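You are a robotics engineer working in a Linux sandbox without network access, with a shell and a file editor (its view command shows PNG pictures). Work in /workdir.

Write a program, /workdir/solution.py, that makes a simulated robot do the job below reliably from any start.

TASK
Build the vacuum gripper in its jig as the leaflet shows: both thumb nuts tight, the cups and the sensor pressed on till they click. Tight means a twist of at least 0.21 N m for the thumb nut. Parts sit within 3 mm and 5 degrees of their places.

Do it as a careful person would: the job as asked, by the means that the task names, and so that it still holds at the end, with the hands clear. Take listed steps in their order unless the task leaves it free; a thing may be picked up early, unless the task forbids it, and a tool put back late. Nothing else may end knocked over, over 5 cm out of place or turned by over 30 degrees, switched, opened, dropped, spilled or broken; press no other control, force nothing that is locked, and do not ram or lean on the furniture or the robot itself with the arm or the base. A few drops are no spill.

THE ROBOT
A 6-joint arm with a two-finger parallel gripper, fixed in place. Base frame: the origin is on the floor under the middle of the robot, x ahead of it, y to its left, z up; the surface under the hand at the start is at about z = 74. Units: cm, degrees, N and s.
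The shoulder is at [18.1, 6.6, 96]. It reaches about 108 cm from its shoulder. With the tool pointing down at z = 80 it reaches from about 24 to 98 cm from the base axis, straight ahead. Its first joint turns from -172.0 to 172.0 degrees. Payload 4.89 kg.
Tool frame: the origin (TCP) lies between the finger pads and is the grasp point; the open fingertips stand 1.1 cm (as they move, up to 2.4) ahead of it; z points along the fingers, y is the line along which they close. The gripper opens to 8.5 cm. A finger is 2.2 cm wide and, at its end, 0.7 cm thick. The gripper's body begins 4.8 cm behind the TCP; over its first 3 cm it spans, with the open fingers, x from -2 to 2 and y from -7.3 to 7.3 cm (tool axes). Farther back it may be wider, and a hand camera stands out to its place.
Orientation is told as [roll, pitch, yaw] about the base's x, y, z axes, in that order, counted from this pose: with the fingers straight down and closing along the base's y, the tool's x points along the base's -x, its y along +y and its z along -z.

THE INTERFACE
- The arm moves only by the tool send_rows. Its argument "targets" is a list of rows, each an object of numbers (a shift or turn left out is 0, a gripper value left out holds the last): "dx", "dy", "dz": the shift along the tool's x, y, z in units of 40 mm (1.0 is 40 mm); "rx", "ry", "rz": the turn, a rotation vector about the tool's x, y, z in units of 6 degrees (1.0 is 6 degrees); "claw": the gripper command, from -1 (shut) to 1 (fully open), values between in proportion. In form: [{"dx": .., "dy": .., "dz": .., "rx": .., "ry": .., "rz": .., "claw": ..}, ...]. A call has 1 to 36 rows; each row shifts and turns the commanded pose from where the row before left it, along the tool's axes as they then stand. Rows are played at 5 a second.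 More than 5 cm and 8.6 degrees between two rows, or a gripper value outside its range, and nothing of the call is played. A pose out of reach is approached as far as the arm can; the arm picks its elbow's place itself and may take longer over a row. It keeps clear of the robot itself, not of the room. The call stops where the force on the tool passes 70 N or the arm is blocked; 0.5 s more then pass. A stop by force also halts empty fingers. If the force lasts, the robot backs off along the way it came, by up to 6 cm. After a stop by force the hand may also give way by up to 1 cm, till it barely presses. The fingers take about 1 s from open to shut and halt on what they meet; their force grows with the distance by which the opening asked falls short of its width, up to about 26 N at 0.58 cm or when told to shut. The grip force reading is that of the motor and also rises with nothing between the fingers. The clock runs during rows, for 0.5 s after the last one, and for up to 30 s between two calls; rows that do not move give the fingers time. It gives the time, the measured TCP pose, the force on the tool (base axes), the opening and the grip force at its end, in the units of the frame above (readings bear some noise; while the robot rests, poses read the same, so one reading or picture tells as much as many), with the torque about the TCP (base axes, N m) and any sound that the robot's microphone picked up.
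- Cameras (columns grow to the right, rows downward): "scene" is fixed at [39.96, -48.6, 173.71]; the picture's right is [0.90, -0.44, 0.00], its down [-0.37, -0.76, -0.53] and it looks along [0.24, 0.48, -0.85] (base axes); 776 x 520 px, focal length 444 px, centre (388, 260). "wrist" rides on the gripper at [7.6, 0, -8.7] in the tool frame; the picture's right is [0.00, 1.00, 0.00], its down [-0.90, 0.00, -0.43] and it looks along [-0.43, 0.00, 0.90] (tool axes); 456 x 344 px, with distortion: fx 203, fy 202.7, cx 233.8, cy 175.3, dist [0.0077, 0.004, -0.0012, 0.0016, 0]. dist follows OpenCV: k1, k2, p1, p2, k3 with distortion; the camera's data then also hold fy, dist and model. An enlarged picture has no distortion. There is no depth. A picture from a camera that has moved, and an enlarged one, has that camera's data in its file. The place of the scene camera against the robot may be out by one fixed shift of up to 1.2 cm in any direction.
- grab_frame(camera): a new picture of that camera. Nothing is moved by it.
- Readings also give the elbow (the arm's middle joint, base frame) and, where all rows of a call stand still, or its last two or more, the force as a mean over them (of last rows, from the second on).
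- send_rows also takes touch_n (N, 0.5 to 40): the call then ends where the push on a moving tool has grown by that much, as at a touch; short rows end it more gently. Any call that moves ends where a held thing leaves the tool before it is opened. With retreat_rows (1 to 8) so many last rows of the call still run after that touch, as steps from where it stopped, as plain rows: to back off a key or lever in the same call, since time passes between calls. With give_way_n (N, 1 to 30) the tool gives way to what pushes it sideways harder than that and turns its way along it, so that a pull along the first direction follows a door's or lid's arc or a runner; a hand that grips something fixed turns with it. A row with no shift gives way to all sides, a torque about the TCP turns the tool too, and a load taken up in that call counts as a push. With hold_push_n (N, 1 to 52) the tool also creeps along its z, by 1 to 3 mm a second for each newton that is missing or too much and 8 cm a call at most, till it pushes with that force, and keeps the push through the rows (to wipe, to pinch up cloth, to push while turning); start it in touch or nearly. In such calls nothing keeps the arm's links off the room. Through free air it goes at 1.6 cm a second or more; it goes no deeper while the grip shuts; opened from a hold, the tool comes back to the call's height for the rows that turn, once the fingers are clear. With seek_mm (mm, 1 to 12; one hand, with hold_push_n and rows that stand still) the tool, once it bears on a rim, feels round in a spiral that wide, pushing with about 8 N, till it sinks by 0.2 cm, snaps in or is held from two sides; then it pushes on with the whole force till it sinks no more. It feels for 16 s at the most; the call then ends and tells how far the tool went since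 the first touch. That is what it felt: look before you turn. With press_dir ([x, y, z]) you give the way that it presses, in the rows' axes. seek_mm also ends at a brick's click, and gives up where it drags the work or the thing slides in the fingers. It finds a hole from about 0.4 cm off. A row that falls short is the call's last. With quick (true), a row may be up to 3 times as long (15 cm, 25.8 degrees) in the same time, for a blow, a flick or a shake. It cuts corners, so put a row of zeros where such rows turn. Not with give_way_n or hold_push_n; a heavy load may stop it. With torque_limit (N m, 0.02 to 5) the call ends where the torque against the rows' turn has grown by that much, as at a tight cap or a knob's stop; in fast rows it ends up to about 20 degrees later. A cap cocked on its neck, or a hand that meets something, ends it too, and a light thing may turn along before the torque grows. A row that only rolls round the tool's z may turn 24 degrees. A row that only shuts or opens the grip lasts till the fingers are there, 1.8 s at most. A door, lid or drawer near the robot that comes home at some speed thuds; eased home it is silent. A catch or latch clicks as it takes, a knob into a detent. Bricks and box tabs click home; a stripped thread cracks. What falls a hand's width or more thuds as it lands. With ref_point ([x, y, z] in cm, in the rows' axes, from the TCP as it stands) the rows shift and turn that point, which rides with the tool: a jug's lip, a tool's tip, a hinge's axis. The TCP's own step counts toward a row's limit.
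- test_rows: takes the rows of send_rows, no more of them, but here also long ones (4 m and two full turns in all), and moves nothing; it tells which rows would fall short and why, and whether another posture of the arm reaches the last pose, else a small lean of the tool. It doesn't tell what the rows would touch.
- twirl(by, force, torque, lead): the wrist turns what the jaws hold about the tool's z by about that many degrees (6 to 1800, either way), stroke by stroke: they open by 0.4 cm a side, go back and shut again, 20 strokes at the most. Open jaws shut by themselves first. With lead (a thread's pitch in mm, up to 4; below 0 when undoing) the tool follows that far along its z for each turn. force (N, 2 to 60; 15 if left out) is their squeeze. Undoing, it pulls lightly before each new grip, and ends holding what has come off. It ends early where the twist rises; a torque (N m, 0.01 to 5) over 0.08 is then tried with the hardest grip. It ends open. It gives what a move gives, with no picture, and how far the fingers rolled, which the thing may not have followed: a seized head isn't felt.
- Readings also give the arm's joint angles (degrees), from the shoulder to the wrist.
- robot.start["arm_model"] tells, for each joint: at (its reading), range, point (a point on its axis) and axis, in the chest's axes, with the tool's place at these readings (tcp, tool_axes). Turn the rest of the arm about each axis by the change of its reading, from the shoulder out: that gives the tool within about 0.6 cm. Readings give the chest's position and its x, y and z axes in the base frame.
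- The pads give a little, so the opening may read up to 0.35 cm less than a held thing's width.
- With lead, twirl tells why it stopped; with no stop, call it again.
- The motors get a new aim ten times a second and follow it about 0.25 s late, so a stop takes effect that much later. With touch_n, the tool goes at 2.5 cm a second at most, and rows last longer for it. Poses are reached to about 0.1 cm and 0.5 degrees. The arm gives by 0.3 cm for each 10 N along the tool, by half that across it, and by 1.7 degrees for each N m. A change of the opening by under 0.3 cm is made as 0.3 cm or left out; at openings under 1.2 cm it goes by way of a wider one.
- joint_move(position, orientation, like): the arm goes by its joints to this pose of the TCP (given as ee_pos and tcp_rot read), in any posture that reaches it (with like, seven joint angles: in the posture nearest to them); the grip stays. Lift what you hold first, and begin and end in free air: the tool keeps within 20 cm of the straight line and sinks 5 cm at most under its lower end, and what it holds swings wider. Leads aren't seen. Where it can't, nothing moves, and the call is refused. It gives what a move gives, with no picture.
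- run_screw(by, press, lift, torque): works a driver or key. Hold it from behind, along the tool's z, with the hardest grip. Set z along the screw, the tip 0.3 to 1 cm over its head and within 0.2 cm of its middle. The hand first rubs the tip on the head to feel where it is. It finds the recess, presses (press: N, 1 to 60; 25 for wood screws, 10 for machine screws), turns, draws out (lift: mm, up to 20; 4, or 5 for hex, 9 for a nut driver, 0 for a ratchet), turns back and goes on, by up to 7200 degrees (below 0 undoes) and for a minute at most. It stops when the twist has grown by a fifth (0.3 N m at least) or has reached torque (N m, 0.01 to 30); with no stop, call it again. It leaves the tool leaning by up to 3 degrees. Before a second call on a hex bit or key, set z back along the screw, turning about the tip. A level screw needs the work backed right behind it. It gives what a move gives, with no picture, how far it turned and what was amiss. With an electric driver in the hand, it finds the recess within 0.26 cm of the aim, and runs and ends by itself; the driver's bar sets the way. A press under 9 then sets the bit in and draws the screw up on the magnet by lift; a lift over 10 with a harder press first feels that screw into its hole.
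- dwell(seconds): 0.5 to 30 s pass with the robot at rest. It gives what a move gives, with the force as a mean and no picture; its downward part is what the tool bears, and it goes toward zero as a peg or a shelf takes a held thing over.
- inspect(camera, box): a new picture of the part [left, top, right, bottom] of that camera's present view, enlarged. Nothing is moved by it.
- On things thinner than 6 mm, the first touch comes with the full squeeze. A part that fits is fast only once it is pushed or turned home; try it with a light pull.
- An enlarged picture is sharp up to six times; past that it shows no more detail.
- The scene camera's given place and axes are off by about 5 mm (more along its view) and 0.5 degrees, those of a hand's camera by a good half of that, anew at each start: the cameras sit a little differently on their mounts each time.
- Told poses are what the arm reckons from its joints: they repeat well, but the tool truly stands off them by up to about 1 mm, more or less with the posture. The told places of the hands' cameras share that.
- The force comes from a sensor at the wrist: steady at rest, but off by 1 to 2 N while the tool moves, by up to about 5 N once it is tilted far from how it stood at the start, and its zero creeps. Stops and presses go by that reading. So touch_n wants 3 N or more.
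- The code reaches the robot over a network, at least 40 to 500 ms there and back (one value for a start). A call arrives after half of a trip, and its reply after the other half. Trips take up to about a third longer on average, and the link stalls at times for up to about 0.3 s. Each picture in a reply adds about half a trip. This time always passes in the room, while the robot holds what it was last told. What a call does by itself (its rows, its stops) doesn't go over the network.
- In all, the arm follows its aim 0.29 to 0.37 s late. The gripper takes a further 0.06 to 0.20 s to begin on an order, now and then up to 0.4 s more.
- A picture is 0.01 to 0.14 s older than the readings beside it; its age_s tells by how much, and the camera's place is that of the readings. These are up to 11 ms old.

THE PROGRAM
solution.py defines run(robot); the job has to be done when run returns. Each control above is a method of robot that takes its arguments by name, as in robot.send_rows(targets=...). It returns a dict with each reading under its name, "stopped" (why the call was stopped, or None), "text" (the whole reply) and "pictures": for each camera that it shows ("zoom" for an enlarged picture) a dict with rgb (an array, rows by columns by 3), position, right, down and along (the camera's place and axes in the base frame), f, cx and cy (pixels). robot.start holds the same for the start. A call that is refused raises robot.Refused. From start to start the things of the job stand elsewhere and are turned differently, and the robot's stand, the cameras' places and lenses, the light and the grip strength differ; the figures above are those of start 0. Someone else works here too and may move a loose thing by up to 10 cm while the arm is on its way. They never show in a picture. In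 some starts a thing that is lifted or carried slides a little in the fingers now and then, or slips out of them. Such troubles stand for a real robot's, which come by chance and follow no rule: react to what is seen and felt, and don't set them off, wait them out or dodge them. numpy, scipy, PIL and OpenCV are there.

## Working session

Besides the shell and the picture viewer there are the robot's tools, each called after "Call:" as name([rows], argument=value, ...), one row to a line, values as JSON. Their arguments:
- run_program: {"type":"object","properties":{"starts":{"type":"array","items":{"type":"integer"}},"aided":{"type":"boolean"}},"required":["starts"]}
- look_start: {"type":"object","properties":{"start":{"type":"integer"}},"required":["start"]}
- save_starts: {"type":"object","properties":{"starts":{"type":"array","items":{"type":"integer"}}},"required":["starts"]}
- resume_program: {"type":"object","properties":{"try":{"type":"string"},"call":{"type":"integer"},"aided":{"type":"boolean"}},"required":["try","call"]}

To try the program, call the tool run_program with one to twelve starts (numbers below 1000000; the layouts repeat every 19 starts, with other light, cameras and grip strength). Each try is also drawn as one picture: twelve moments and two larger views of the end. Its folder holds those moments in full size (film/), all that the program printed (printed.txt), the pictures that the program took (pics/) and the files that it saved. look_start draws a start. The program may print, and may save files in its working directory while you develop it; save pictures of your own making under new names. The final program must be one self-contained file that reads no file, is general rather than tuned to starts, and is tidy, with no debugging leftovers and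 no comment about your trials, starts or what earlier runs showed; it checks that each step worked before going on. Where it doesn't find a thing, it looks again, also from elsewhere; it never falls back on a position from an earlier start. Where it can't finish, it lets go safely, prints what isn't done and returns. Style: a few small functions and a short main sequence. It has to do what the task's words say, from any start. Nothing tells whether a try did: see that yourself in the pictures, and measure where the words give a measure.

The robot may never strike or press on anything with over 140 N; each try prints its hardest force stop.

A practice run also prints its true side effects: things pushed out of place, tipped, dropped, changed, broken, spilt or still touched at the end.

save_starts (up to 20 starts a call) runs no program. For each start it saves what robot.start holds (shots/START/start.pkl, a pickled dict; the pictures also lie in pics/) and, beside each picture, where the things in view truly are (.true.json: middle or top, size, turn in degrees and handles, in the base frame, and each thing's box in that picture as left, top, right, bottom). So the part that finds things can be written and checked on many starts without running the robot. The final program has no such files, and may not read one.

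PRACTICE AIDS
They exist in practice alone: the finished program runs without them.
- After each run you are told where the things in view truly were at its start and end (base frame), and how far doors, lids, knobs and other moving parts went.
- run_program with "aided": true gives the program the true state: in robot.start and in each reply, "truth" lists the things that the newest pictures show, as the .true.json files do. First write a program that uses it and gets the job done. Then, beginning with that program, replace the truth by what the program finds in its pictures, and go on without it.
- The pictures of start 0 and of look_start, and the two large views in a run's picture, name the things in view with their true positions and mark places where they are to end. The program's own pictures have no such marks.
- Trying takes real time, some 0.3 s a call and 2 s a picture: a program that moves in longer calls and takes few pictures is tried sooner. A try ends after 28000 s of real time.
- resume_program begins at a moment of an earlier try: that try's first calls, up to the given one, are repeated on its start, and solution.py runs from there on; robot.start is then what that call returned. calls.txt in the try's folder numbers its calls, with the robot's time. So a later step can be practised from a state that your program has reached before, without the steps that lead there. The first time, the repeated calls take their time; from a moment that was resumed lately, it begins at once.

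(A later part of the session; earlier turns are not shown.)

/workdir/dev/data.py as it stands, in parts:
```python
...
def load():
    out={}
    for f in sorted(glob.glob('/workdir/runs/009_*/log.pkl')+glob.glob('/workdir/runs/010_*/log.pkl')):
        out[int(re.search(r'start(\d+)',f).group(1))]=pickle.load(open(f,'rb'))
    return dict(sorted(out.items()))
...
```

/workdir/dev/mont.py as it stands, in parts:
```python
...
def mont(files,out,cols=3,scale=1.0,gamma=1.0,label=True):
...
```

Call:
run_program(starts=[157,158,159,160,161,162,163,164,165,166,167,168])

```text
start 157: the program ran to its end; ended at 1162 s after 490 calls; force stops 0; side effects: none; picture: runs/043_start157/film.png
truly, at the start (base frame, cm): arm flange middle [83.9, 52.2, 78.5], turned 127.0 degrees; flat gasket middle [72.9, 48.1, 75.2], turned -85.0 degrees; vacuum manifold middle [89.2, 41.5, 75.3], turned 171.0 degrees; gripper beam middle [88.9, 20.6, 74.6], turned -83.0 degrees; keeper strip middle [88.0, -8.5, 75.3], turned -90.0 degrees; ejector cartridge middle [99.0, -14.1, 75.6], turned -32.0 degrees; filter cartridge middle [63.7, 14.7, 75.6], turned -76.0 degrees; ejector cartridge middle [70.5, -5.0, 75.6], turned -16.0 degrees; cup stem middle [76.9, -22.2, 76.2], turned -21.0 degrees; cup stem middle [92.9, -15.4, 76.2], turned 10.0 degrees; cup stem middle [77.1, -13.5, 76.2], turned -51.0 degrees; cup stem middle [53.2, -3.8, 76.2], turned 37.0 degrees; thumb nut middle [66.6, 20.9, 74.7], turned -161.0 degrees; thumb nut middle [58.8, 31.2, 74.7], turned -28.0 degrees; suction cup middle [64.1, 2.4, 75.2], turned 43.0 degrees; suction cup middle [50.5, -17.2, 75.2], turned 107.0 degrees
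truly, at the end (base frame, cm): arm flange middle [77.0, 12.0, 79.5], turned 90.0 degrees; flat gasket middle [77.0, 11.9, 77.6], turned -90.0 degrees; vacuum manifold middle [77.0, 12.0, 79.0], turned -90.0 degrees; gripper beam middle [77.0, 12.0, 80.9], turned -90.0 degrees; keeper strip middle [77.0, 12.0, 81.8], turned -90.0 degrees; cup stem middle [77.0, 20.2, 82.8], turned 70.0 degrees; cup stem middle [77.1, 0.0, 82.8], turned 100.0 degrees; cup stem middle [77.0, 24.0, 82.8], turned 38.0 degrees; cup stem middle [77.1, 3.8, 82.8], turned 126.0 degrees; thumb nut middle [77.0, 15.4, 82.8], turned -115.0 degrees; thumb nut middle [77.0, 8.6, 82.8], turned 27.0 degrees; suction cup middle [77.0, 24.0, 85.4], turned 132.0 degrees; suction cup middle [77.0, 20.2, 85.4], turned -164.0 degrees; suction cup middle [77.1, 3.8, 85.4], turned -179.0 degrees; suction cup middle [77.1, 0.0, 85.4], turned 144.0 degrees; part sensor middle [77.0, 12.0, 83.2], turned 111.0 degrees
The gripper is built.

start 158: the program ran to its end; ended at 1029 s after 455 calls; force stops 0; side effects: none; picture: runs/043_start158/film.png
truly, at the start (base frame, cm): arm flange middle [72.8, 8.6, 78.5], turned -119.0 degrees; flat gasket middle [78.0, 33.5, 75.2], turned -90.0 degrees; vacuum manifold middle [68.6, 20.8, 75.3], turned 145.0 degrees; gripper beam middle [89.5, 18.3, 74.6], turned -78.0 degrees; keeper strip middle [94.9, -23.8, 75.3], turned -96.0 degrees; ejector cartridge middle [69.2, -12.0, 75.6], turned 103.0 degrees; filter cartridge middle [64.5, -24.7, 75.6], turned 31.0 degrees; ejector cartridge middle [59.8, -21.2, 75.6], turned 25.0 degrees; cup stem middle [75.9, -28.9, 76.2], turned 15.0 degrees; cup stem middle [71.1, -20.2, 76.2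], turned 166.0 degrees; cup stem middle [62.3, -13.4, 76.2], turned 154.0 degrees; cup stem middle [79.3, -43.6, 76.2], turned -162.0 degrees; thumb nut middle [81.0, 46.9, 74.7], turned 79.0 degrees; thumb nut middle [79.1, 22.7, 74.7], turned -45.0 degrees; suction cup middle [64.9, -6.3, 75.2], turned -135.0 degrees; suction cup middle [64.3, -0.7, 75.2], turned -78.0 degrees
truly, at the end (base frame, cm): arm flange middle [82.0, -3.0, 79.5], turned -90.0 degrees; vacuum manifold middle [82.1, -3.0, 79.0], turned 89.0 degrees; gripper beam middle [82.1, -3.0, 80.9], turned -90.0 degrees; keeper strip middle [82.0, -3.0, 81.8], turned -90.0 degrees; cup stem middle [82.2, 9.0, 82.8], turned 105.0 degrees; cup stem middle [82.0, -11.3, 82.8], turned -104.0 degrees; cup stem middle [82.2, 5.1, 82.8], turned -74.0 degrees; thumb nut middle [82.0, 0.4, 82.8], turned 121.0 degrees; thumb nut middle [82.0, -6.4, 82.8], turned 5.0 degrees; suction cup middle [82.0, -11.3, 85.4], turned 160.0 degrees; suction cup middle [82.2, 5.1, 85.4], turned 11.0 degrees; suction cup middle [82.2, 9.0, 85.4], turned 30.0 degrees; suction cup middle [82.0, -15.0, 85.4], turned 69.0 degrees; part sensor middle [82.0, -3.0, 83.2], turned 63.0 degrees; leaflet middle [110.0, 2.4, 87.3], turned -86.0 degrees
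The gripper is built.

start 159: the program ran to its end; ended at 1318 s after 499 calls; force stops 0; side effects: none; picture: runs/043_start159/film.png
truly, at the start (base frame, cm): arm flange middle [66.9, 18.9, 78.5], turned -103.0 degrees; flat gasket middle [68.0, 33.5, 75.2], turned -90.0 degrees; vacuum manifold middle [56.3, 6.1, 75.3], turned 168.0 degrees; gripper beam middle [88.1, 30.4, 74.6], turned 1.0 degrees; keeper strip middle [85.7, -25.2, 75.0], turned -94.0 degrees; ejector cartridge middle [69.7, -19.8, 74.8], turned 155.0 degrees; filter cartridge middle [64.9, -39.4, 75.6], turned 104.0 degrees; ejector cartridge middle [62.7, -31.6, 75.6], turned 85.0 degrees; cup stem middle [85.3, 11.3, 76.2], turned 40.0 degrees; cup stem middle [80.7, -11.8, 76.2], turned 0.0 degrees; cup stem middle [60.3, -4.2, 76.2], turned -14.0 degrees; cup stem middle [87.5, 5.3, 76.2], turned -136.0 degrees; thumb nut middle [85.0, 38.0, 74.7], turned -26.0 degrees; thumb nut middle [61.3, 40.9, 74.7], turned -136.0 degrees; suction cup middle [56.0, -17.9, 75.2], turned 168.0 degrees; suction cup middle [58.4, -8.0, 75.2], turned 180.0 degrees
truly, at the end (base frame, cm): arm flange middle [72.0, -3.0, 79.5], turned -90.0 degrees; flat gasket middle [72.0, -3.0, 77.6], turned -91.0 degrees; vacuum manifold middle [72.0, -3.0, 79.0], turned 90.0 degrees; gripper beam middle [72.0, -3.0, 80.9], turned 90.0 degrees; keeper strip middle [71.9, -3.0, 81.8], turned -90.0 degrees; cup stem middle [72.0, 5.1, 82.8], turned 129.0 degrees; cup stem middle [71.9, -15.0, 82.8], turned 89.0 degrees; cup stem middle [72.0, 9.0, 82.8], turned 40.0 degrees; cup stem middle [72.0, -11.2, 82.8], turned -47.0 degrees; thumb nut middle [72.0, 0.4, 82.8], turned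 20.0 degrees; thumb nut middle [72.0, -6.4, 82.8], turned -88.0 degrees; suction cup middle [72.0, 9.0, 85.4], turned -102.0 degrees; suction cup middle [71.9, -15.0, 85.4], turned -91.0 degrees; suction cup middle [72.0, 5.1, 85.4], turned -91.0 degrees; suction cup middle [72.0, -11.2, 85.4], turned -154.0 degrees; part sensor middle [71.9, -3.0, 83.2], turned 82.0 degrees
Trying again: the filter slipped.
Trying again: the keeper slipped.
The gripper is built.

start 160: the program ran to its end; ended at 1400 s after 547 calls; force stops 0; side effects: none; picture: runs/043_start160/film.png
truly, at the start (base frame, cm): arm flange middle [59.7, 17.5, 78.5], turned 34.0 degrees; flat gasket middle [67.6, 29.3, 75.2], turned -90.0 degrees; vacuum manifold middle [58.3, -11.1, 75.3], turned 95.0 degrees; gripper beam middle [85.4, 7.3, 74.6], turned 86.0 degrees; keeper strip middle [84.1, -28.6, 75.3], turned -93.0 degrees; ejector cartridge middle [49.7, -41.8, 75.6], turned -38.0 degrees; filter cartridge middle [57.7, -21.6, 75.6], turned -67.0 degrees; ejector cartridge middle [52.4, -15.1, 75.6], turned 21.0 degrees; cup stem middle [50.1, -3.5, 76.2], turned -71.0 degrees; cup stem middle [84.4, -11.3, 76.2], turned 18.0 degrees; cup stem middle [49.3, -20.5, 76.2], turned -86.0 degrees; cup stem middle [55.2, -37.2, 76.2], turned 46.0 degrees; thumb nut middle [60.5, 8.6, 74.7], turned 94.0 degrees; thumb nut middle [94.3, 32.1, 74.7], turned 79.0 degrees; suction cup middle [73.4, -53.0, 75.2], turned -11.0 degrees; suction cup middle [72.1, -48.0, 75.2], turned 179.0 degrees
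truly, at the end (base frame, cm): arm flange middle [72.0, -8.0, 79.5], turned 90.0 degrees; flat gasket middle [72.0, -8.0, 77.6], turned -90.0 degrees; vacuum manifold middle [72.0, -8.0, 79.0], turned 90.0 degrees; gripper beam middle [72.0, -8.1, 80.9], turned 90.0 degrees; keeper strip middle [72.0, -8.0, 81.8], turned -90.0 degrees; cup stem middle [72.0, -20.0, 82.8], turned 18.0 degrees; cup stem middle [72.1, 3.9, 82.8], turned 73.0 degrees; cup stem middle [72.0, -16.3, 82.8], turned 4.0 degrees; cup stem middle [72.1, 0.1, 82.8], turned 136.0 degrees; thumb nut middle [72.0, -11.4, 82.8], turned 141.0 degrees; thumb nut middle [72.0, -4.6, 82.8], turned -70.0 degrees; suction cup middle [72.0, -20.0, 85.4], turned -52.0 degrees; suction cup middle [72.0, -16.3, 85.4], turned -91.0 degrees; suction cup middle [72.1, 0.1, 85.4], turned -135.0 degrees; suction cup middle [72.1, 3.9, 85.4], turned 118.0 degrees; part sensor middle [72.0, -8.0, 83.2], turned -36.0 degrees
Trying again: the keeper slipped.
Trying again: the nut slipped.
The gripper is built.

start 161: the program ran to its end; ended at 1070 s after 466 calls; force stops 0; side effects: none; picture: runs/043_start161/film.png
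truly, at the start (base frame, cm): arm flange middle [58.1, 2.6, 78.5], turned -39.0 degrees; flat gasket middle [68.1, 28.0, 75.2], turned -87.0 degrees; vacuum manifold middle [87.7, 34.1, 75.3], turned 145.0 degrees; gripper beam middle [79.0, 8.1, 74.6], turned -59.0 degrees; keeper strip middle [83.8, -28.7, 75.3], turned -91.0 degrees; ejector cartridge middle [61.2, -19.6, 75.6], turned -154.0 degrees; filter cartridge middle [62.4, -27.2, 75.6], turned -23.0 degrees; ejector cartridge middle [59.7, -42.2, 75.6], turned 57.0 degrees; cup stem middle [56.1, -28.3, 76.2], turned -112.0 degrees; cup stem middle [93.2, -38.8, 76.2], turned -111.0 degrees; cup stem middle [56.1, -12.1, 76.2], turned -46.0 degrees; cup stem middle [53.9, -18.7, 76.2], turned 109.0 degrees; thumb nut middle [62.8, 16.8, 74.7], turned 72.0 degrees; thumb nut middle [56.4, 22.8, 74.7], turned 141.0 degrees; suction cup middle [62.5, -10.2, 75.2], turned -44.0 degrees; suction cup middle [70.1, -53.8, 75.2], turned -45.0 degrees
truly, at the end (base frame, cm): arm flange middle [72.0, -8.0, 79.5], turned -90.0 degrees; flat gasket middle [72.0, -8.1, 77.6], turned -91.0 degrees; vacuum manifold middle [72.0, -7.9, 79.0], turned 89.0 degrees; gripper beam middle [72.0, -8.0, 80.9], turned -90.0 degrees; keeper strip middle [72.0, -8.0, 81.8], turned -90.0 degrees; cup stem middle [72.1, -16.2, 82.8], turned -21.0 degrees; cup stem middle [72.1, 3.9, 82.8], turned -21.0 degrees; cup stem middle [72.0, -20.0, 82.8], turned 44.0 degrees; cup stem middle [72.1, 0.1, 82.8], turned -161.0 degrees; thumb nut middle [72.0, -11.4, 82.8], turned 123.0 degrees; thumb nut middle [72.0, -4.6, 82.8], turned -175.0 degrees; suction cup middle [72.1, 0.1, 85.4], turned 46.0 degrees; suction cup middle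 [72.1, 3.9, 85.4], turned 44.0 degrees; suction cup middle [72.1, -16.2, 85.4], turned -113.0 degrees; suction cup middle [72.0, -20.0, 85.4], turned -168.0 degrees; part sensor middle [72.0, -8.0, 83.2], turned 98.0 degrees
Trying again: the nut is not where it was.
The gripper is built.

start 162: the program ran to its end; ended at 1213 s after 435 calls; force stops 0; side effects: none; picture: runs/043_start162/film.png
truly, at the start (base frame, cm): arm flange middle [62.8, 31.8, 78.5], turned 67.0 degrees; flat gasket middle [73.0, 38.5, 75.2], turned -90.0 degrees; vacuum manifold middle [61.2, 17.5, 75.3], turned 131.0 degrees; gripper beam middle [88.3, 25.3, 74.6], turned -73.0 degrees; keeper strip middle [88.0, -20.7, 75.3], turned -91.0 degrees; ejector cartridge middle [75.8, -22.4, 75.6], turned -165.0 degrees; filter cartridge middle [56.4, -10.2, 75.6], turned -176.0 degrees; ejector cartridge middle [77.8, -15.7, 75.6], turned -142.0 degrees; cup stem middle [69.3, -15.0, 76.2], turned 154.0 degrees; cup stem middle [88.4, 0.9, 76.2], turned 70.0 degrees; cup stem middle [70.3, -7.6, 76.2], turned 36.0 degrees; cup stem middle [74.1, -40.8, 76.2], turned -176.0 degrees; thumb nut middle [86.7, 7.8, 74.7], turned 31.0 degrees; thumb nut middle [70.1, 48.5, 74.7], turned -84.0 degrees; suction cup middle [58.9, 5.8, 75.2], turned 177.0 degrees; suction cup middle [56.5, -20.0, 75.2], turned -142.0 degrees
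truly, at the end (base frame, cm): arm flange middle [77.0, 2.0, 79.5], turned 90.0 degrees; vacuum manifold middle [77.0, 2.0, 79.0], turned 89.0 degrees; gripper beam middle [77.1, 2.0, 80.9], turned -90.0 degrees; keeper strip middle [77.1, 2.0, 81.8], turned -90.0 degrees; cup stem middle [77.1, 10.2, 82.8], turned -117.0 degrees; cup stem middle [77.2, 14.0, 82.8], turned 124.0 degrees; cup stem middle [77.0, -6.2, 82.8], turned -87.0 degrees; thumb nut middle [77.0, 5.4, 82.8], turned 66.0 degrees; thumb nut middle [77.0, -1.4, 82.8], turned -36.0 degrees; suction cup middle [77.2, 14.0, 85.4], turned -94.0 degrees; suction cup middle [77.0, -6.2, 85.4], turned -53.0 degrees; suction cup middle [77.0, -10.0, 85.4], turned 91.0 degrees; suction cup middle [77.1, 10.2, 85.4], turned 70.0 degrees; part sensor middle [77.1, 2.0, 83.2], turned -12.0 degrees; leaflet middle [106.0, -0.6, 87.3], turned -91.0 degrees
The gripper is built.

start 163: the program ran to its end; ended at 1226 s after 467 calls; force stops 0; side effects: none; picture: runs/043_start163/film.png
truly, at the start (base frame, cm): arm flange middle [77.4, 2.8, 78.5], turned -161.0 degrees; flat gasket middle [83.0, 43.5, 75.2], turned -90.0 degrees; vacuum manifold middle [72.1, 24.7, 75.3], turned -156.0 degrees; gripper beam middle [94.4, 34.2, 74.6], turned -70.0 degrees; keeper strip middle [98.0, -13.5, 75.3], turned -90.0 degrees; ejector cartridge middle [73.8, -26.9, 75.6], turned 121.0 degrees; filter cartridge middle [86.7, -33.2, 75.6], turned -50.0 degrees; ejector cartridge middle [65.2, -9.0, 75.6], turned 91.0 degrees; cup stem middle [72.5, -4.0, 76.2], turned 49.0 degrees; cup stem middle [62.0, -22.6, 76.2], turned -179.0 degrees; cup stem middle [88.2, -8.4, 76.2], turned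 -166.0 degrees; cup stem middle [71.0, -14.2, 76.2], turned 163.0 degrees; thumb nut middle [66.3, 4.3, 74.7], turned -82.0 degrees; thumb nut middle [70.3, 33.1, 74.7], turned 111.0 degrees; suction cup middle [59.1, -16.4, 75.2], turned 106.0 degrees; suction cup middle [63.7, 10.9, 75.2], turned -149.0 degrees
truly, at the end (base frame, cm): arm flange middle [87.0, 7.0, 79.5], turned -90.0 degrees; flat gasket middle [87.1, 6.9, 77.6], turned -91.0 degrees; vacuum manifold middle [87.1, 6.9, 79.0], turned -90.0 degrees; gripper beam middle [87.0, 7.0, 80.9], turned -89.0 degrees; keeper strip middle [87.0, 7.0, 81.8], turned -90.0 degrees; cup stem middle [87.0, 15.1, 82.8], turned 141.0 degrees; cup stem middle [87.1, -1.3, 82.8], turned -88.0 degrees; cup stem middle [86.9, 18.9, 82.8], turned -165.0 degrees; cup stem middle [87.1, -5.0, 82.8], turned -106.0 degrees; thumb nut middle [87.0, 10.4, 82.8], turned -33.0 degrees; thumb nut middle [87.0, 3.6, 82.8], turned 168.0 degrees; suction cup middle [87.1, -1.3, 85.4], turned -163.0 degrees; suction cup middle [87.0, 15.1, 85.4], turned -59.0 degrees; suction cup middle [86.9, 18.9, 85.4], turned 152.0 degrees; suction cup middle [87.1, -5.0, 85.4], turned 93.0 degrees; part sensor middle [87.0, 7.0, 83.2], turned 20.0 degrees
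The gripper is built.

start 164: the program ran to its end; ended at 1345 s after 537 calls; force stops 0; side effects: none; picture: runs/043_start164/film.png
truly, at the start (base frame, cm): arm flange middle [53.8, 18.5, 78.5], turned -109.0 degrees; flat gasket middle [77.5, 34.0, 75.2], turned -89.0 degrees; vacuum manifold middle [74.8, 47.9, 75.3], turned 17.0 degrees; gripper beam middle [91.6, 13.1, 74.6], turned 86.0 degrees; keeper strip middle [93.5, -28.6, 75.3], turned -87.0 degrees; ejector cartridge middle [72.9, -38.9, 75.6], turned 135.0 degrees; filter cartridge middle [51.7, -23.6, 75.6], turned 100.0 degrees; ejector cartridge middle [80.7, -45.2, 75.6], turned -155.0 degrees; cup stem middle [65.0, 2.6, 76.2], turned -39.0 degrees; cup stem middle [69.8, -16.7, 76.2], turned -86.0 degrees; cup stem middle [63.7, -23.4, 76.2], turned 158.0 degrees; cup stem middle [74.7, -23.9, 76.2], turned 30.0 degrees; thumb nut middle [72.6, -1.5, 74.7], turned -145.0 degrees; thumb nut middle [84.9, 35.7, 74.7], turned -6.0 degrees; suction cup middle [87.0, -19.8, 75.2], turned -95.0 degrees; suction cup middle [80.8, -49.3, 75.2], turned -172.0 degrees
truly, at the end (base frame, cm): arm flange middle [82.1, -3.0, 79.5], turned -90.0 degrees; flat gasket middle [82.0, -3.0, 77.6], turned -90.0 degrees; vacuum manifold middle [82.0, -3.0, 79.0], turned 90.0 degrees; gripper beam middle [82.0, -2.9, 80.9], turned 90.0 degrees; keeper strip middle [82.0, -3.0, 81.8], turned -90.0 degrees; cup stem middle [82.0, 5.2, 82.8], turned 147.0 degrees; cup stem middle [82.1, -11.2, 82.8], turned -15.0 degrees; cup stem middle [82.1, -15.0, 82.8], turned -111.0 degrees; cup stem middle [82.0, 9.0, 82.8], turned 125.0 degrees; thumb nut middle [82.1, 0.4, 82.8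], turned -104.0 degrees; thumb nut middle [82.1, -6.4, 82.8], turned 41.0 degrees; suction cup middle [82.0, 5.2, 85.4], turned -90.0 degrees; suction cup middle [82.1, -11.2, 85.4], turned 12.0 degrees; suction cup middle [82.0, 9.0, 85.4], turned 156.0 degrees; suction cup middle [82.1, -15.0, 85.4], turned -172.0 degrees; part sensor middle [82.0, -3.0, 83.2], turned -111.0 degrees
Trying again: the manifold slipped.
Trying again: the manifold is not where it was.
Trying again: the stem slipped.
Trying again: the cup has slid in the fingers.
The gripper is built.

start 165: the program ran to its end; ended at 1138 s after 498 calls; force stops 0; side effects: none; picture: runs/043_start165/film.png
truly, at the start (base frame, cm): arm flange middle [66.0, 5.2, 78.5], turned -86.0 degrees; flat gasket middle [77.7, 38.2, 75.2], turned -91.0 degrees; vacuum manifold middle [83.0, 25.1, 75.3], turned -102.0 degrees; gripper beam middle [92.0, 23.8, 74.6], turned -86.0 degrees; keeper strip middle [92.2, -19.8, 75.3], turned -87.0 degrees; ejector cartridge middle [77.9, -39.2, 75.6], turned -91.0 degrees; filter cartridge middle [86.5, -40.8, 75.6], turned 179.0 degrees; ejector cartridge middle [58.3, -9.0, 75.6], turned -74.0 degrees; cup stem middle [60.1, -4.4, 76.2], turned 96.0 degrees; cup stem middle [84.1, -13.5, 76.2], turned 83.0 degrees; cup stem middle [72.0, -14.7, 76.2], turned 150.0 degrees; cup stem middle [68.5, -10.5, 76.2], turned 19.0 degrees; thumb nut middle [69.7, 17.6, 74.7], turned -25.0 degrees; thumb nut middle [66.7, 27.4, 74.7], turned -14.0 degrees; suction cup middle [55.7, -38.7, 75.2], turned -73.0 degrees; suction cup middle [60.1, 2.6, 75.2], turned 74.0 degrees
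truly, at the end (base frame, cm): arm flange middle [82.0, 2.0, 79.5], turned -90.0 degrees; flat gasket middle [82.0, 2.0, 77.6], turned -90.0 degrees; vacuum manifold middle [82.0, 2.0, 79.0], turned -90.0 degrees; gripper beam middle [82.0, 2.0, 80.9], turned -91.0 degrees; keeper strip middle [82.0, 1.9, 81.8], turned -90.0 degrees; cup stem middle [81.8, -10.0, 82.8], turned -173.0 degrees; cup stem middle [82.1, 14.0, 82.8], turned 58.0 degrees; cup stem middle [81.9, -6.2, 82.8], turned -125.0 degrees; cup stem middle [82.1, 10.2, 82.8], turned 108.0 degrees; thumb nut middle [82.0, -1.4, 82.8], turned 30.0 degrees; thumb nut middle [82.0, 5.4, 82.8], turned 25.0 degrees; suction cup middle [81.9, -6.2, 85.4], turned 16.0 degrees; suction cup middle [81.8, -10.0, 85.4], turned 165.0 degrees; suction cup middle [82.1, 14.0, 85.4], turned 47.0 degrees; suction cup middle [82.1, 10.2, 85.4], turned -62.0 degrees; part sensor middle [82.0, 1.9, 83.2], turned 7.0 degrees
Trying again: the filter slipped.
Trying again: the ejector slipped.
The gripper is built.

start 166: the program ran to its end; ended at 1187 s after 463 calls; force stops 0; side effects: none; picture: runs/043_start166/film.png
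truly, at the start (base frame, cm): arm flange middle [59.8, 1.9, 78.5], turned 111.0 degrees; flat gasket middle [68.3, 44.1, 75.2], turned -85.0 degrees; vacuum manifold middle [55.2, 13.8, 75.3], turned 21.0 degrees; gripper beam middle [88.5, 42.5, 74.6], turned -82.0 degrees; keeper strip middle [83.0, -13.5, 75.3], turned -90.0 degrees; ejector cartridge middle [88.7, -22.4, 75.6], turned -52.0 degrees; filter cartridge middle [86.7, -27.5, 75.6], turned -6.0 degrees; ejector cartridge middle [65.1, -9.9, 75.6], turned -179.0 degrees; cup stem middle [64.4, 17.6, 76.2], turned 14.0 degrees; cup stem middle [77.8, -25.1, 76.2], turned 135.0 degrees; cup stem middle [41.3, -13.3, 76.2], turned 41.0 degrees; cup stem middle [92.5, -23.2, 76.2], turned 122.0 degrees; thumb nut middle [57.7, 49.2, 74.7], turned -77.0 degrees; thumb nut middle [73.0, 56.2, 74.7], turned -47.0 degrees; suction cup middle [83.3, 12.0, 75.2], turned 108.0 degrees; suction cup middle [58.9, -26.5, 75.2], turned 155.0 degrees
truly, at the end (base frame, cm): arm flange middle [72.0, 7.0, 79.5], turned 90.0 degrees; flat gasket middle [72.0, 7.0, 77.6], turned -90.0 degrees; vacuum manifold middle [72.1, 6.9, 79.0], turned 90.0 degrees; gripper beam middle [72.1, 6.9, 80.9], turned -90.0 degrees; keeper strip middle [72.0, 6.9, 81.8], turned -90.0 degrees; cup stem middle [72.1, 15.1, 82.8], turned 104.0 degrees; cup stem middle [72.1, 18.9, 82.8], turned -124.0 degrees; cup stem middle [72.1, -1.3, 82.8], turned 131.0 degrees; cup stem middle [72.1, -5.0, 82.8], turned -149.0 degrees; thumb nut middle [72.0, 3.6, 82.8], turned -26.0 degrees; thumb nut middle [72.0, 10.4, 82.8], turned -18.0 degrees; suction cup middle [72.1, 15.1, 85.4], turned -162.0 degrees; suction cup middle [72.1, -5.0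, 85.4], turned -115.0 degrees; suction cup middle [72.1, 18.9, 85.4], turned -171.0 degrees; suction cup middle [72.1, -1.3, 85.4], turned -106.0 degrees; part sensor middle [72.0, 6.9, 83.2], turned 137.0 degrees
Trying again: the beam slipped.
The gripper is built.

start 167: the program ran to its end; ended at 1113 s after 471 calls; force stops 0; side effects: none; picture: runs/043_start167/film.png
truly, at the start (base frame, cm): arm flange middle [60.7, 30.4, 78.5], turned -109.0 degrees; flat gasket middle [73.3, 34.1, 75.2], turned -97.0 degrees; vacuum manifold middle [64.0, 18.0, 75.3], turned 170.0 degrees; gripper beam middle [87.3, 19.1, 74.6], turned -84.0 degrees; keeper strip middle [89.4, -22.2, 75.3], turned -93.0 degrees; ejector cartridge middle [86.7, -45.0, 75.6], turned 115.0 degrees; filter cartridge middle [69.8, -20.0, 75.6], turned 57.0 degrees; ejector cartridge middle [85.6, -3.1, 75.6], turned 159.0 degrees; cup stem middle [66.3, -1.5, 76.2], turned -43.0 degrees; cup stem middle [65.1, -18.7, 76.2], turned -21.0 degrees; cup stem middle [74.7, -44.5, 76.2], turned 156.0 degrees; cup stem middle [68.5, -6.4, 76.2], turned -174.0 degrees; thumb nut middle [64.9, 4.5, 74.7], turned 148.0 degrees; thumb nut middle [97.4, 28.7, 74.7], turned 88.0 degrees; suction cup middle [67.5, -31.4, 75.2], turned 55.0 degrees; suction cup middle [51.7, -21.9, 75.2], turned -64.0 degrees
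truly, at the end (base frame, cm): arm flange middle [77.0, -3.0, 79.5], turned -90.0 degrees; flat gasket middle [77.0, -3.0, 77.6], turned -90.0 degrees; vacuum manifold middle [77.0, -3.0, 79.0], turned 90.0 degrees; gripper beam middle [77.1, -3.0, 80.9], turned -90.0 degrees; keeper strip middle [77.0, -3.0, 81.8], turned -90.0 degrees; cup stem middle [77.1, 9.0, 82.8], turned 48.0 degrees; cup stem middle [77.1, -15.0, 82.8], turned 70.0 degrees; cup stem middle [77.1, -11.2, 82.8], turned -115.0 degrees; cup stem middle [77.1, 5.2, 82.8], turned 110.0 degrees; thumb nut middle [77.1, -6.4, 82.8], turned -153.0 degrees; thumb nut middle [77.1, 0.4, 82.8], turned 135.0 degrees; suction cup middle [77.1, 5.2, 85.4], turned -6.0 degrees; suction cup middle [77.1, -15.0, 85.4], turned 26.0 degrees; suction cup middle [77.1, 9.0, 85.4], turned 103.0 degrees; suction cup middle [77.1, -11.2, 85.4], turned 61.0 degrees; part sensor middle [77.0, -3.0, 83.2], turned -176.0 degrees
The gripper is built.

start 168: the program ran to its end; ended at 1048 s after 443 calls; force stops 0; side effects: none; picture: runs/043_start168/film.png
truly, at the start (base frame, cm): arm flange middle [48.9, 15.6, 78.5], turned -65.0 degrees; flat gasket middle [68.0, 38.5, 75.2], turned -90.0 degrees; vacuum manifold middle [86.0, 46.3, 75.3], turned -19.0 degrees; gripper beam middle [83.6, 17.4, 74.6], turned -90.0 degrees; keeper strip middle [83.0, -18.5, 75.3], turned -90.0 degrees; ejector cartridge middle [62.7, -25.0, 75.6], turned -22.0 degrees; filter cartridge middle [53.5, -7.4, 75.6], turned -83.0 degrees; ejector cartridge middle [78.6, -13.3, 75.6], turned -173.0 degrees; cup stem middle [61.1, -12.0, 76.2], turned -63.0 degrees; cup stem middle [84.8, -0.3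, 76.2], turned 124.0 degrees; cup stem middle [61.3, -16.9, 76.2], turned 56.0 degrees; cup stem middle [52.1, -32.9, 76.2], turned 129.0 degrees; thumb nut middle [74.5, 29.0, 74.7], turned 167.0 degrees; thumb nut middle [64.3, 50.9, 74.7], turned -27.0 degrees; suction cup middle [60.7, 4.2, 75.2], turned -116.0 degrees; suction cup middle [50.3, -2.9, 75.2], turned 27.0 degrees
truly, at the end (base frame, cm): arm flange middle [72.0, 2.0, 79.5], turned -90.0 degrees; flat gasket middle [72.0, 2.0, 77.6], turned -90.0 degrees; vacuum manifold middle [72.0, 2.0, 79.0], turned -90.0 degrees; gripper beam middle [72.1, 2.0, 80.9], turned -90.0 degrees; keeper strip middle [72.1, 2.0, 81.8], turned -90.0 degrees; cup stem middle [72.1, 14.0, 82.8], turned 27.0 degrees; cup stem middle [72.0, -6.2, 82.8], turned -146.0 degrees; cup stem middle [72.1, 10.2, 82.8], turned 7.0 degrees; cup stem middle [72.0, -10.0, 82.8], turned -142.0 degrees; thumb nut middle [72.0, -1.4, 82.8], turned -154.0 degrees; thumb nut middle [72.0, 5.4, 82.8], turned 23.0 degrees; suction cup middle [72.1, 14.0, 85.4], turned -27.0 degrees; suction cup middle [72.0, -6.2, 85.4], turned 117.0 degrees; suction cup middle [72.1, 10.2, 85.4], turned 143.0 degrees; suction cup middle [72.0, -10.0, 85.4], turned 28.0 degrees; part sensor middle [72.1, 2.0, 83.2], turned -36.0 degrees
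The gripper is built.
```

```bash
cd /workdir
cat > tmp/t_cart.py <<'E'
import sys,glob,os,cv2,json,numpy as np
sys.path.insert(0,'dev');from mont import mont
ims=[]
for run in sys.argv[1:]:
    fs=sorted(glob.glob('runs/%s/pics/*_zoom.png'%run),key=lambda f:int(os.path.basename(f).split('_')[0]))
    # pictures in which the manifold (navy) is at the jig and a cartridge shows; stop at the first with the beam on
    sel=[]
    for f in fs[22:75]:
        j=json.load(open(f[:-3]+'json'))
        im=cv2.imread(f).astype(float)+3
        y=((np.log(im[...,0]/im[...,1])<-.6)&(abs(np.log(im[...,2]/im[...,1]))<.3)).mean()
        b=(np.log(im[...,0]/im[...,1])>.45).mean()
        if y>.002 and b>.15 and j['f']>500: sel.append(f)
    ims+=(sel[:8]+[np.zeros((347,456,3),np.uint8)]*8)[:8]
mont(ims,'tmp/v.png',4,.7,.8)
E
python3 tmp/t_cart.py 043_start159 043_start165
```

```text
(no output)
```

View /workdir/tmp/v.png

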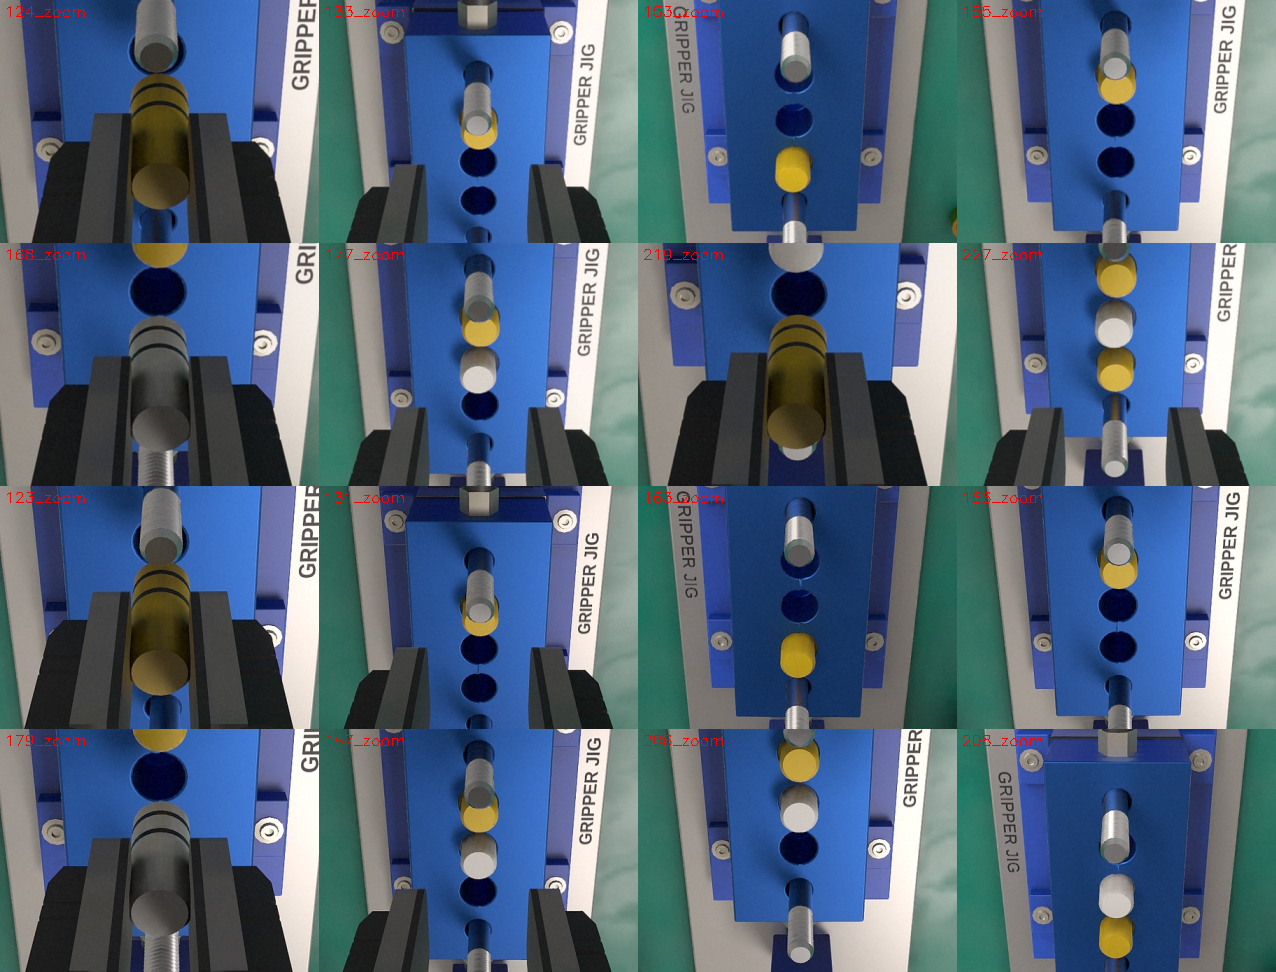

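```bash
cd /workdir; cat > tmp/t_cart2.py <<'E'
import sys,glob,os,cv2,json,numpy as np
sys.path.insert(0,'dev');from mont import mont
ims=[]
for run in sys.argv[1:]:
    fs=sorted(glob.glob('%s/pics/*_zoom.png'%run),key=lambda f:int(os.path.basename(f).split('_')[0]))
    sel=[]
    for f in fs[22:110]:
        j=json.load(open(f[:-3]+'json'))
        if j['f']<500: continue
        im=cv2.imread(f).astype(float)+3
        bg,rg=np.log(im[...,0]/im[...,1]),np.log(im[...,2]/im[...,1])
        y=((bg<-.6)&(abs(rg)<.4)).mean();navy=((bg>.3)&(rg<-.5)).mean()
        if y>.004 and navy>.2 and abs(j['along'][0])<.2: sel.append(f)
    pair=[cv2.imread(f)[:,130:330] for f in sel[-2:]]
    im=np.hstack(pair).copy();cv2.putText(im,run[-3:],(4,24),0,.9,(0,0,255),2);ims.append(im)
mont(ims,'tmp/v.png',6,.62,.8)
E
python3 tmp/t_cart2.py runs/042_start* runs/043_start*
```

```text
(no output)
```

View /workdir/tmp/v.png

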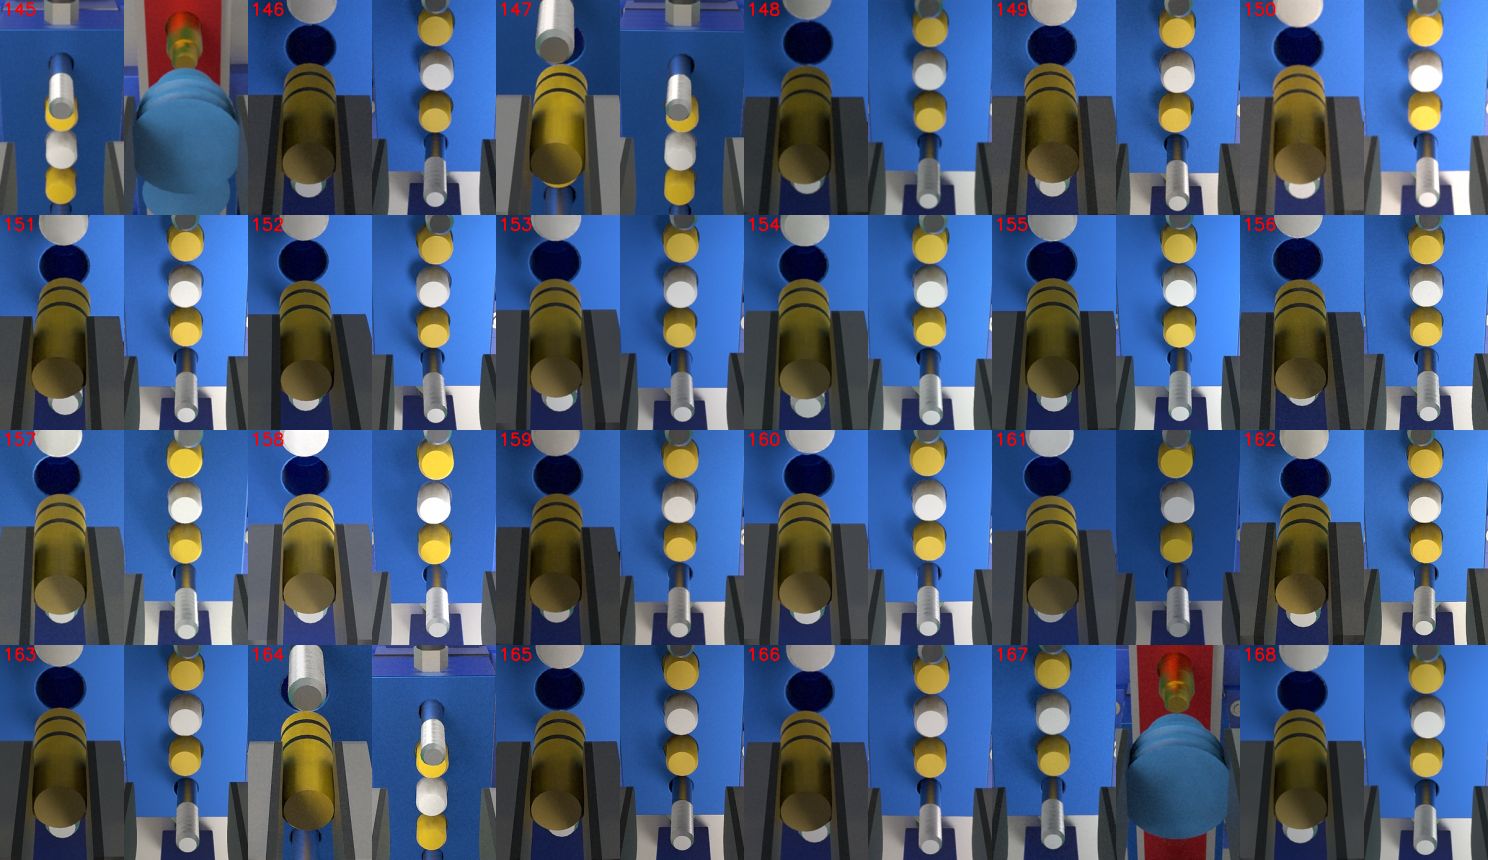

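```bash
cd /workdir; md5sum solution.py bak/clean_v9.py
```

```text
b45bd53dc3de4287d07d65a647c348b2  solution.py
b45bd53dc3de4287d07d65a647c348b2  bak/clean_v9.py
```

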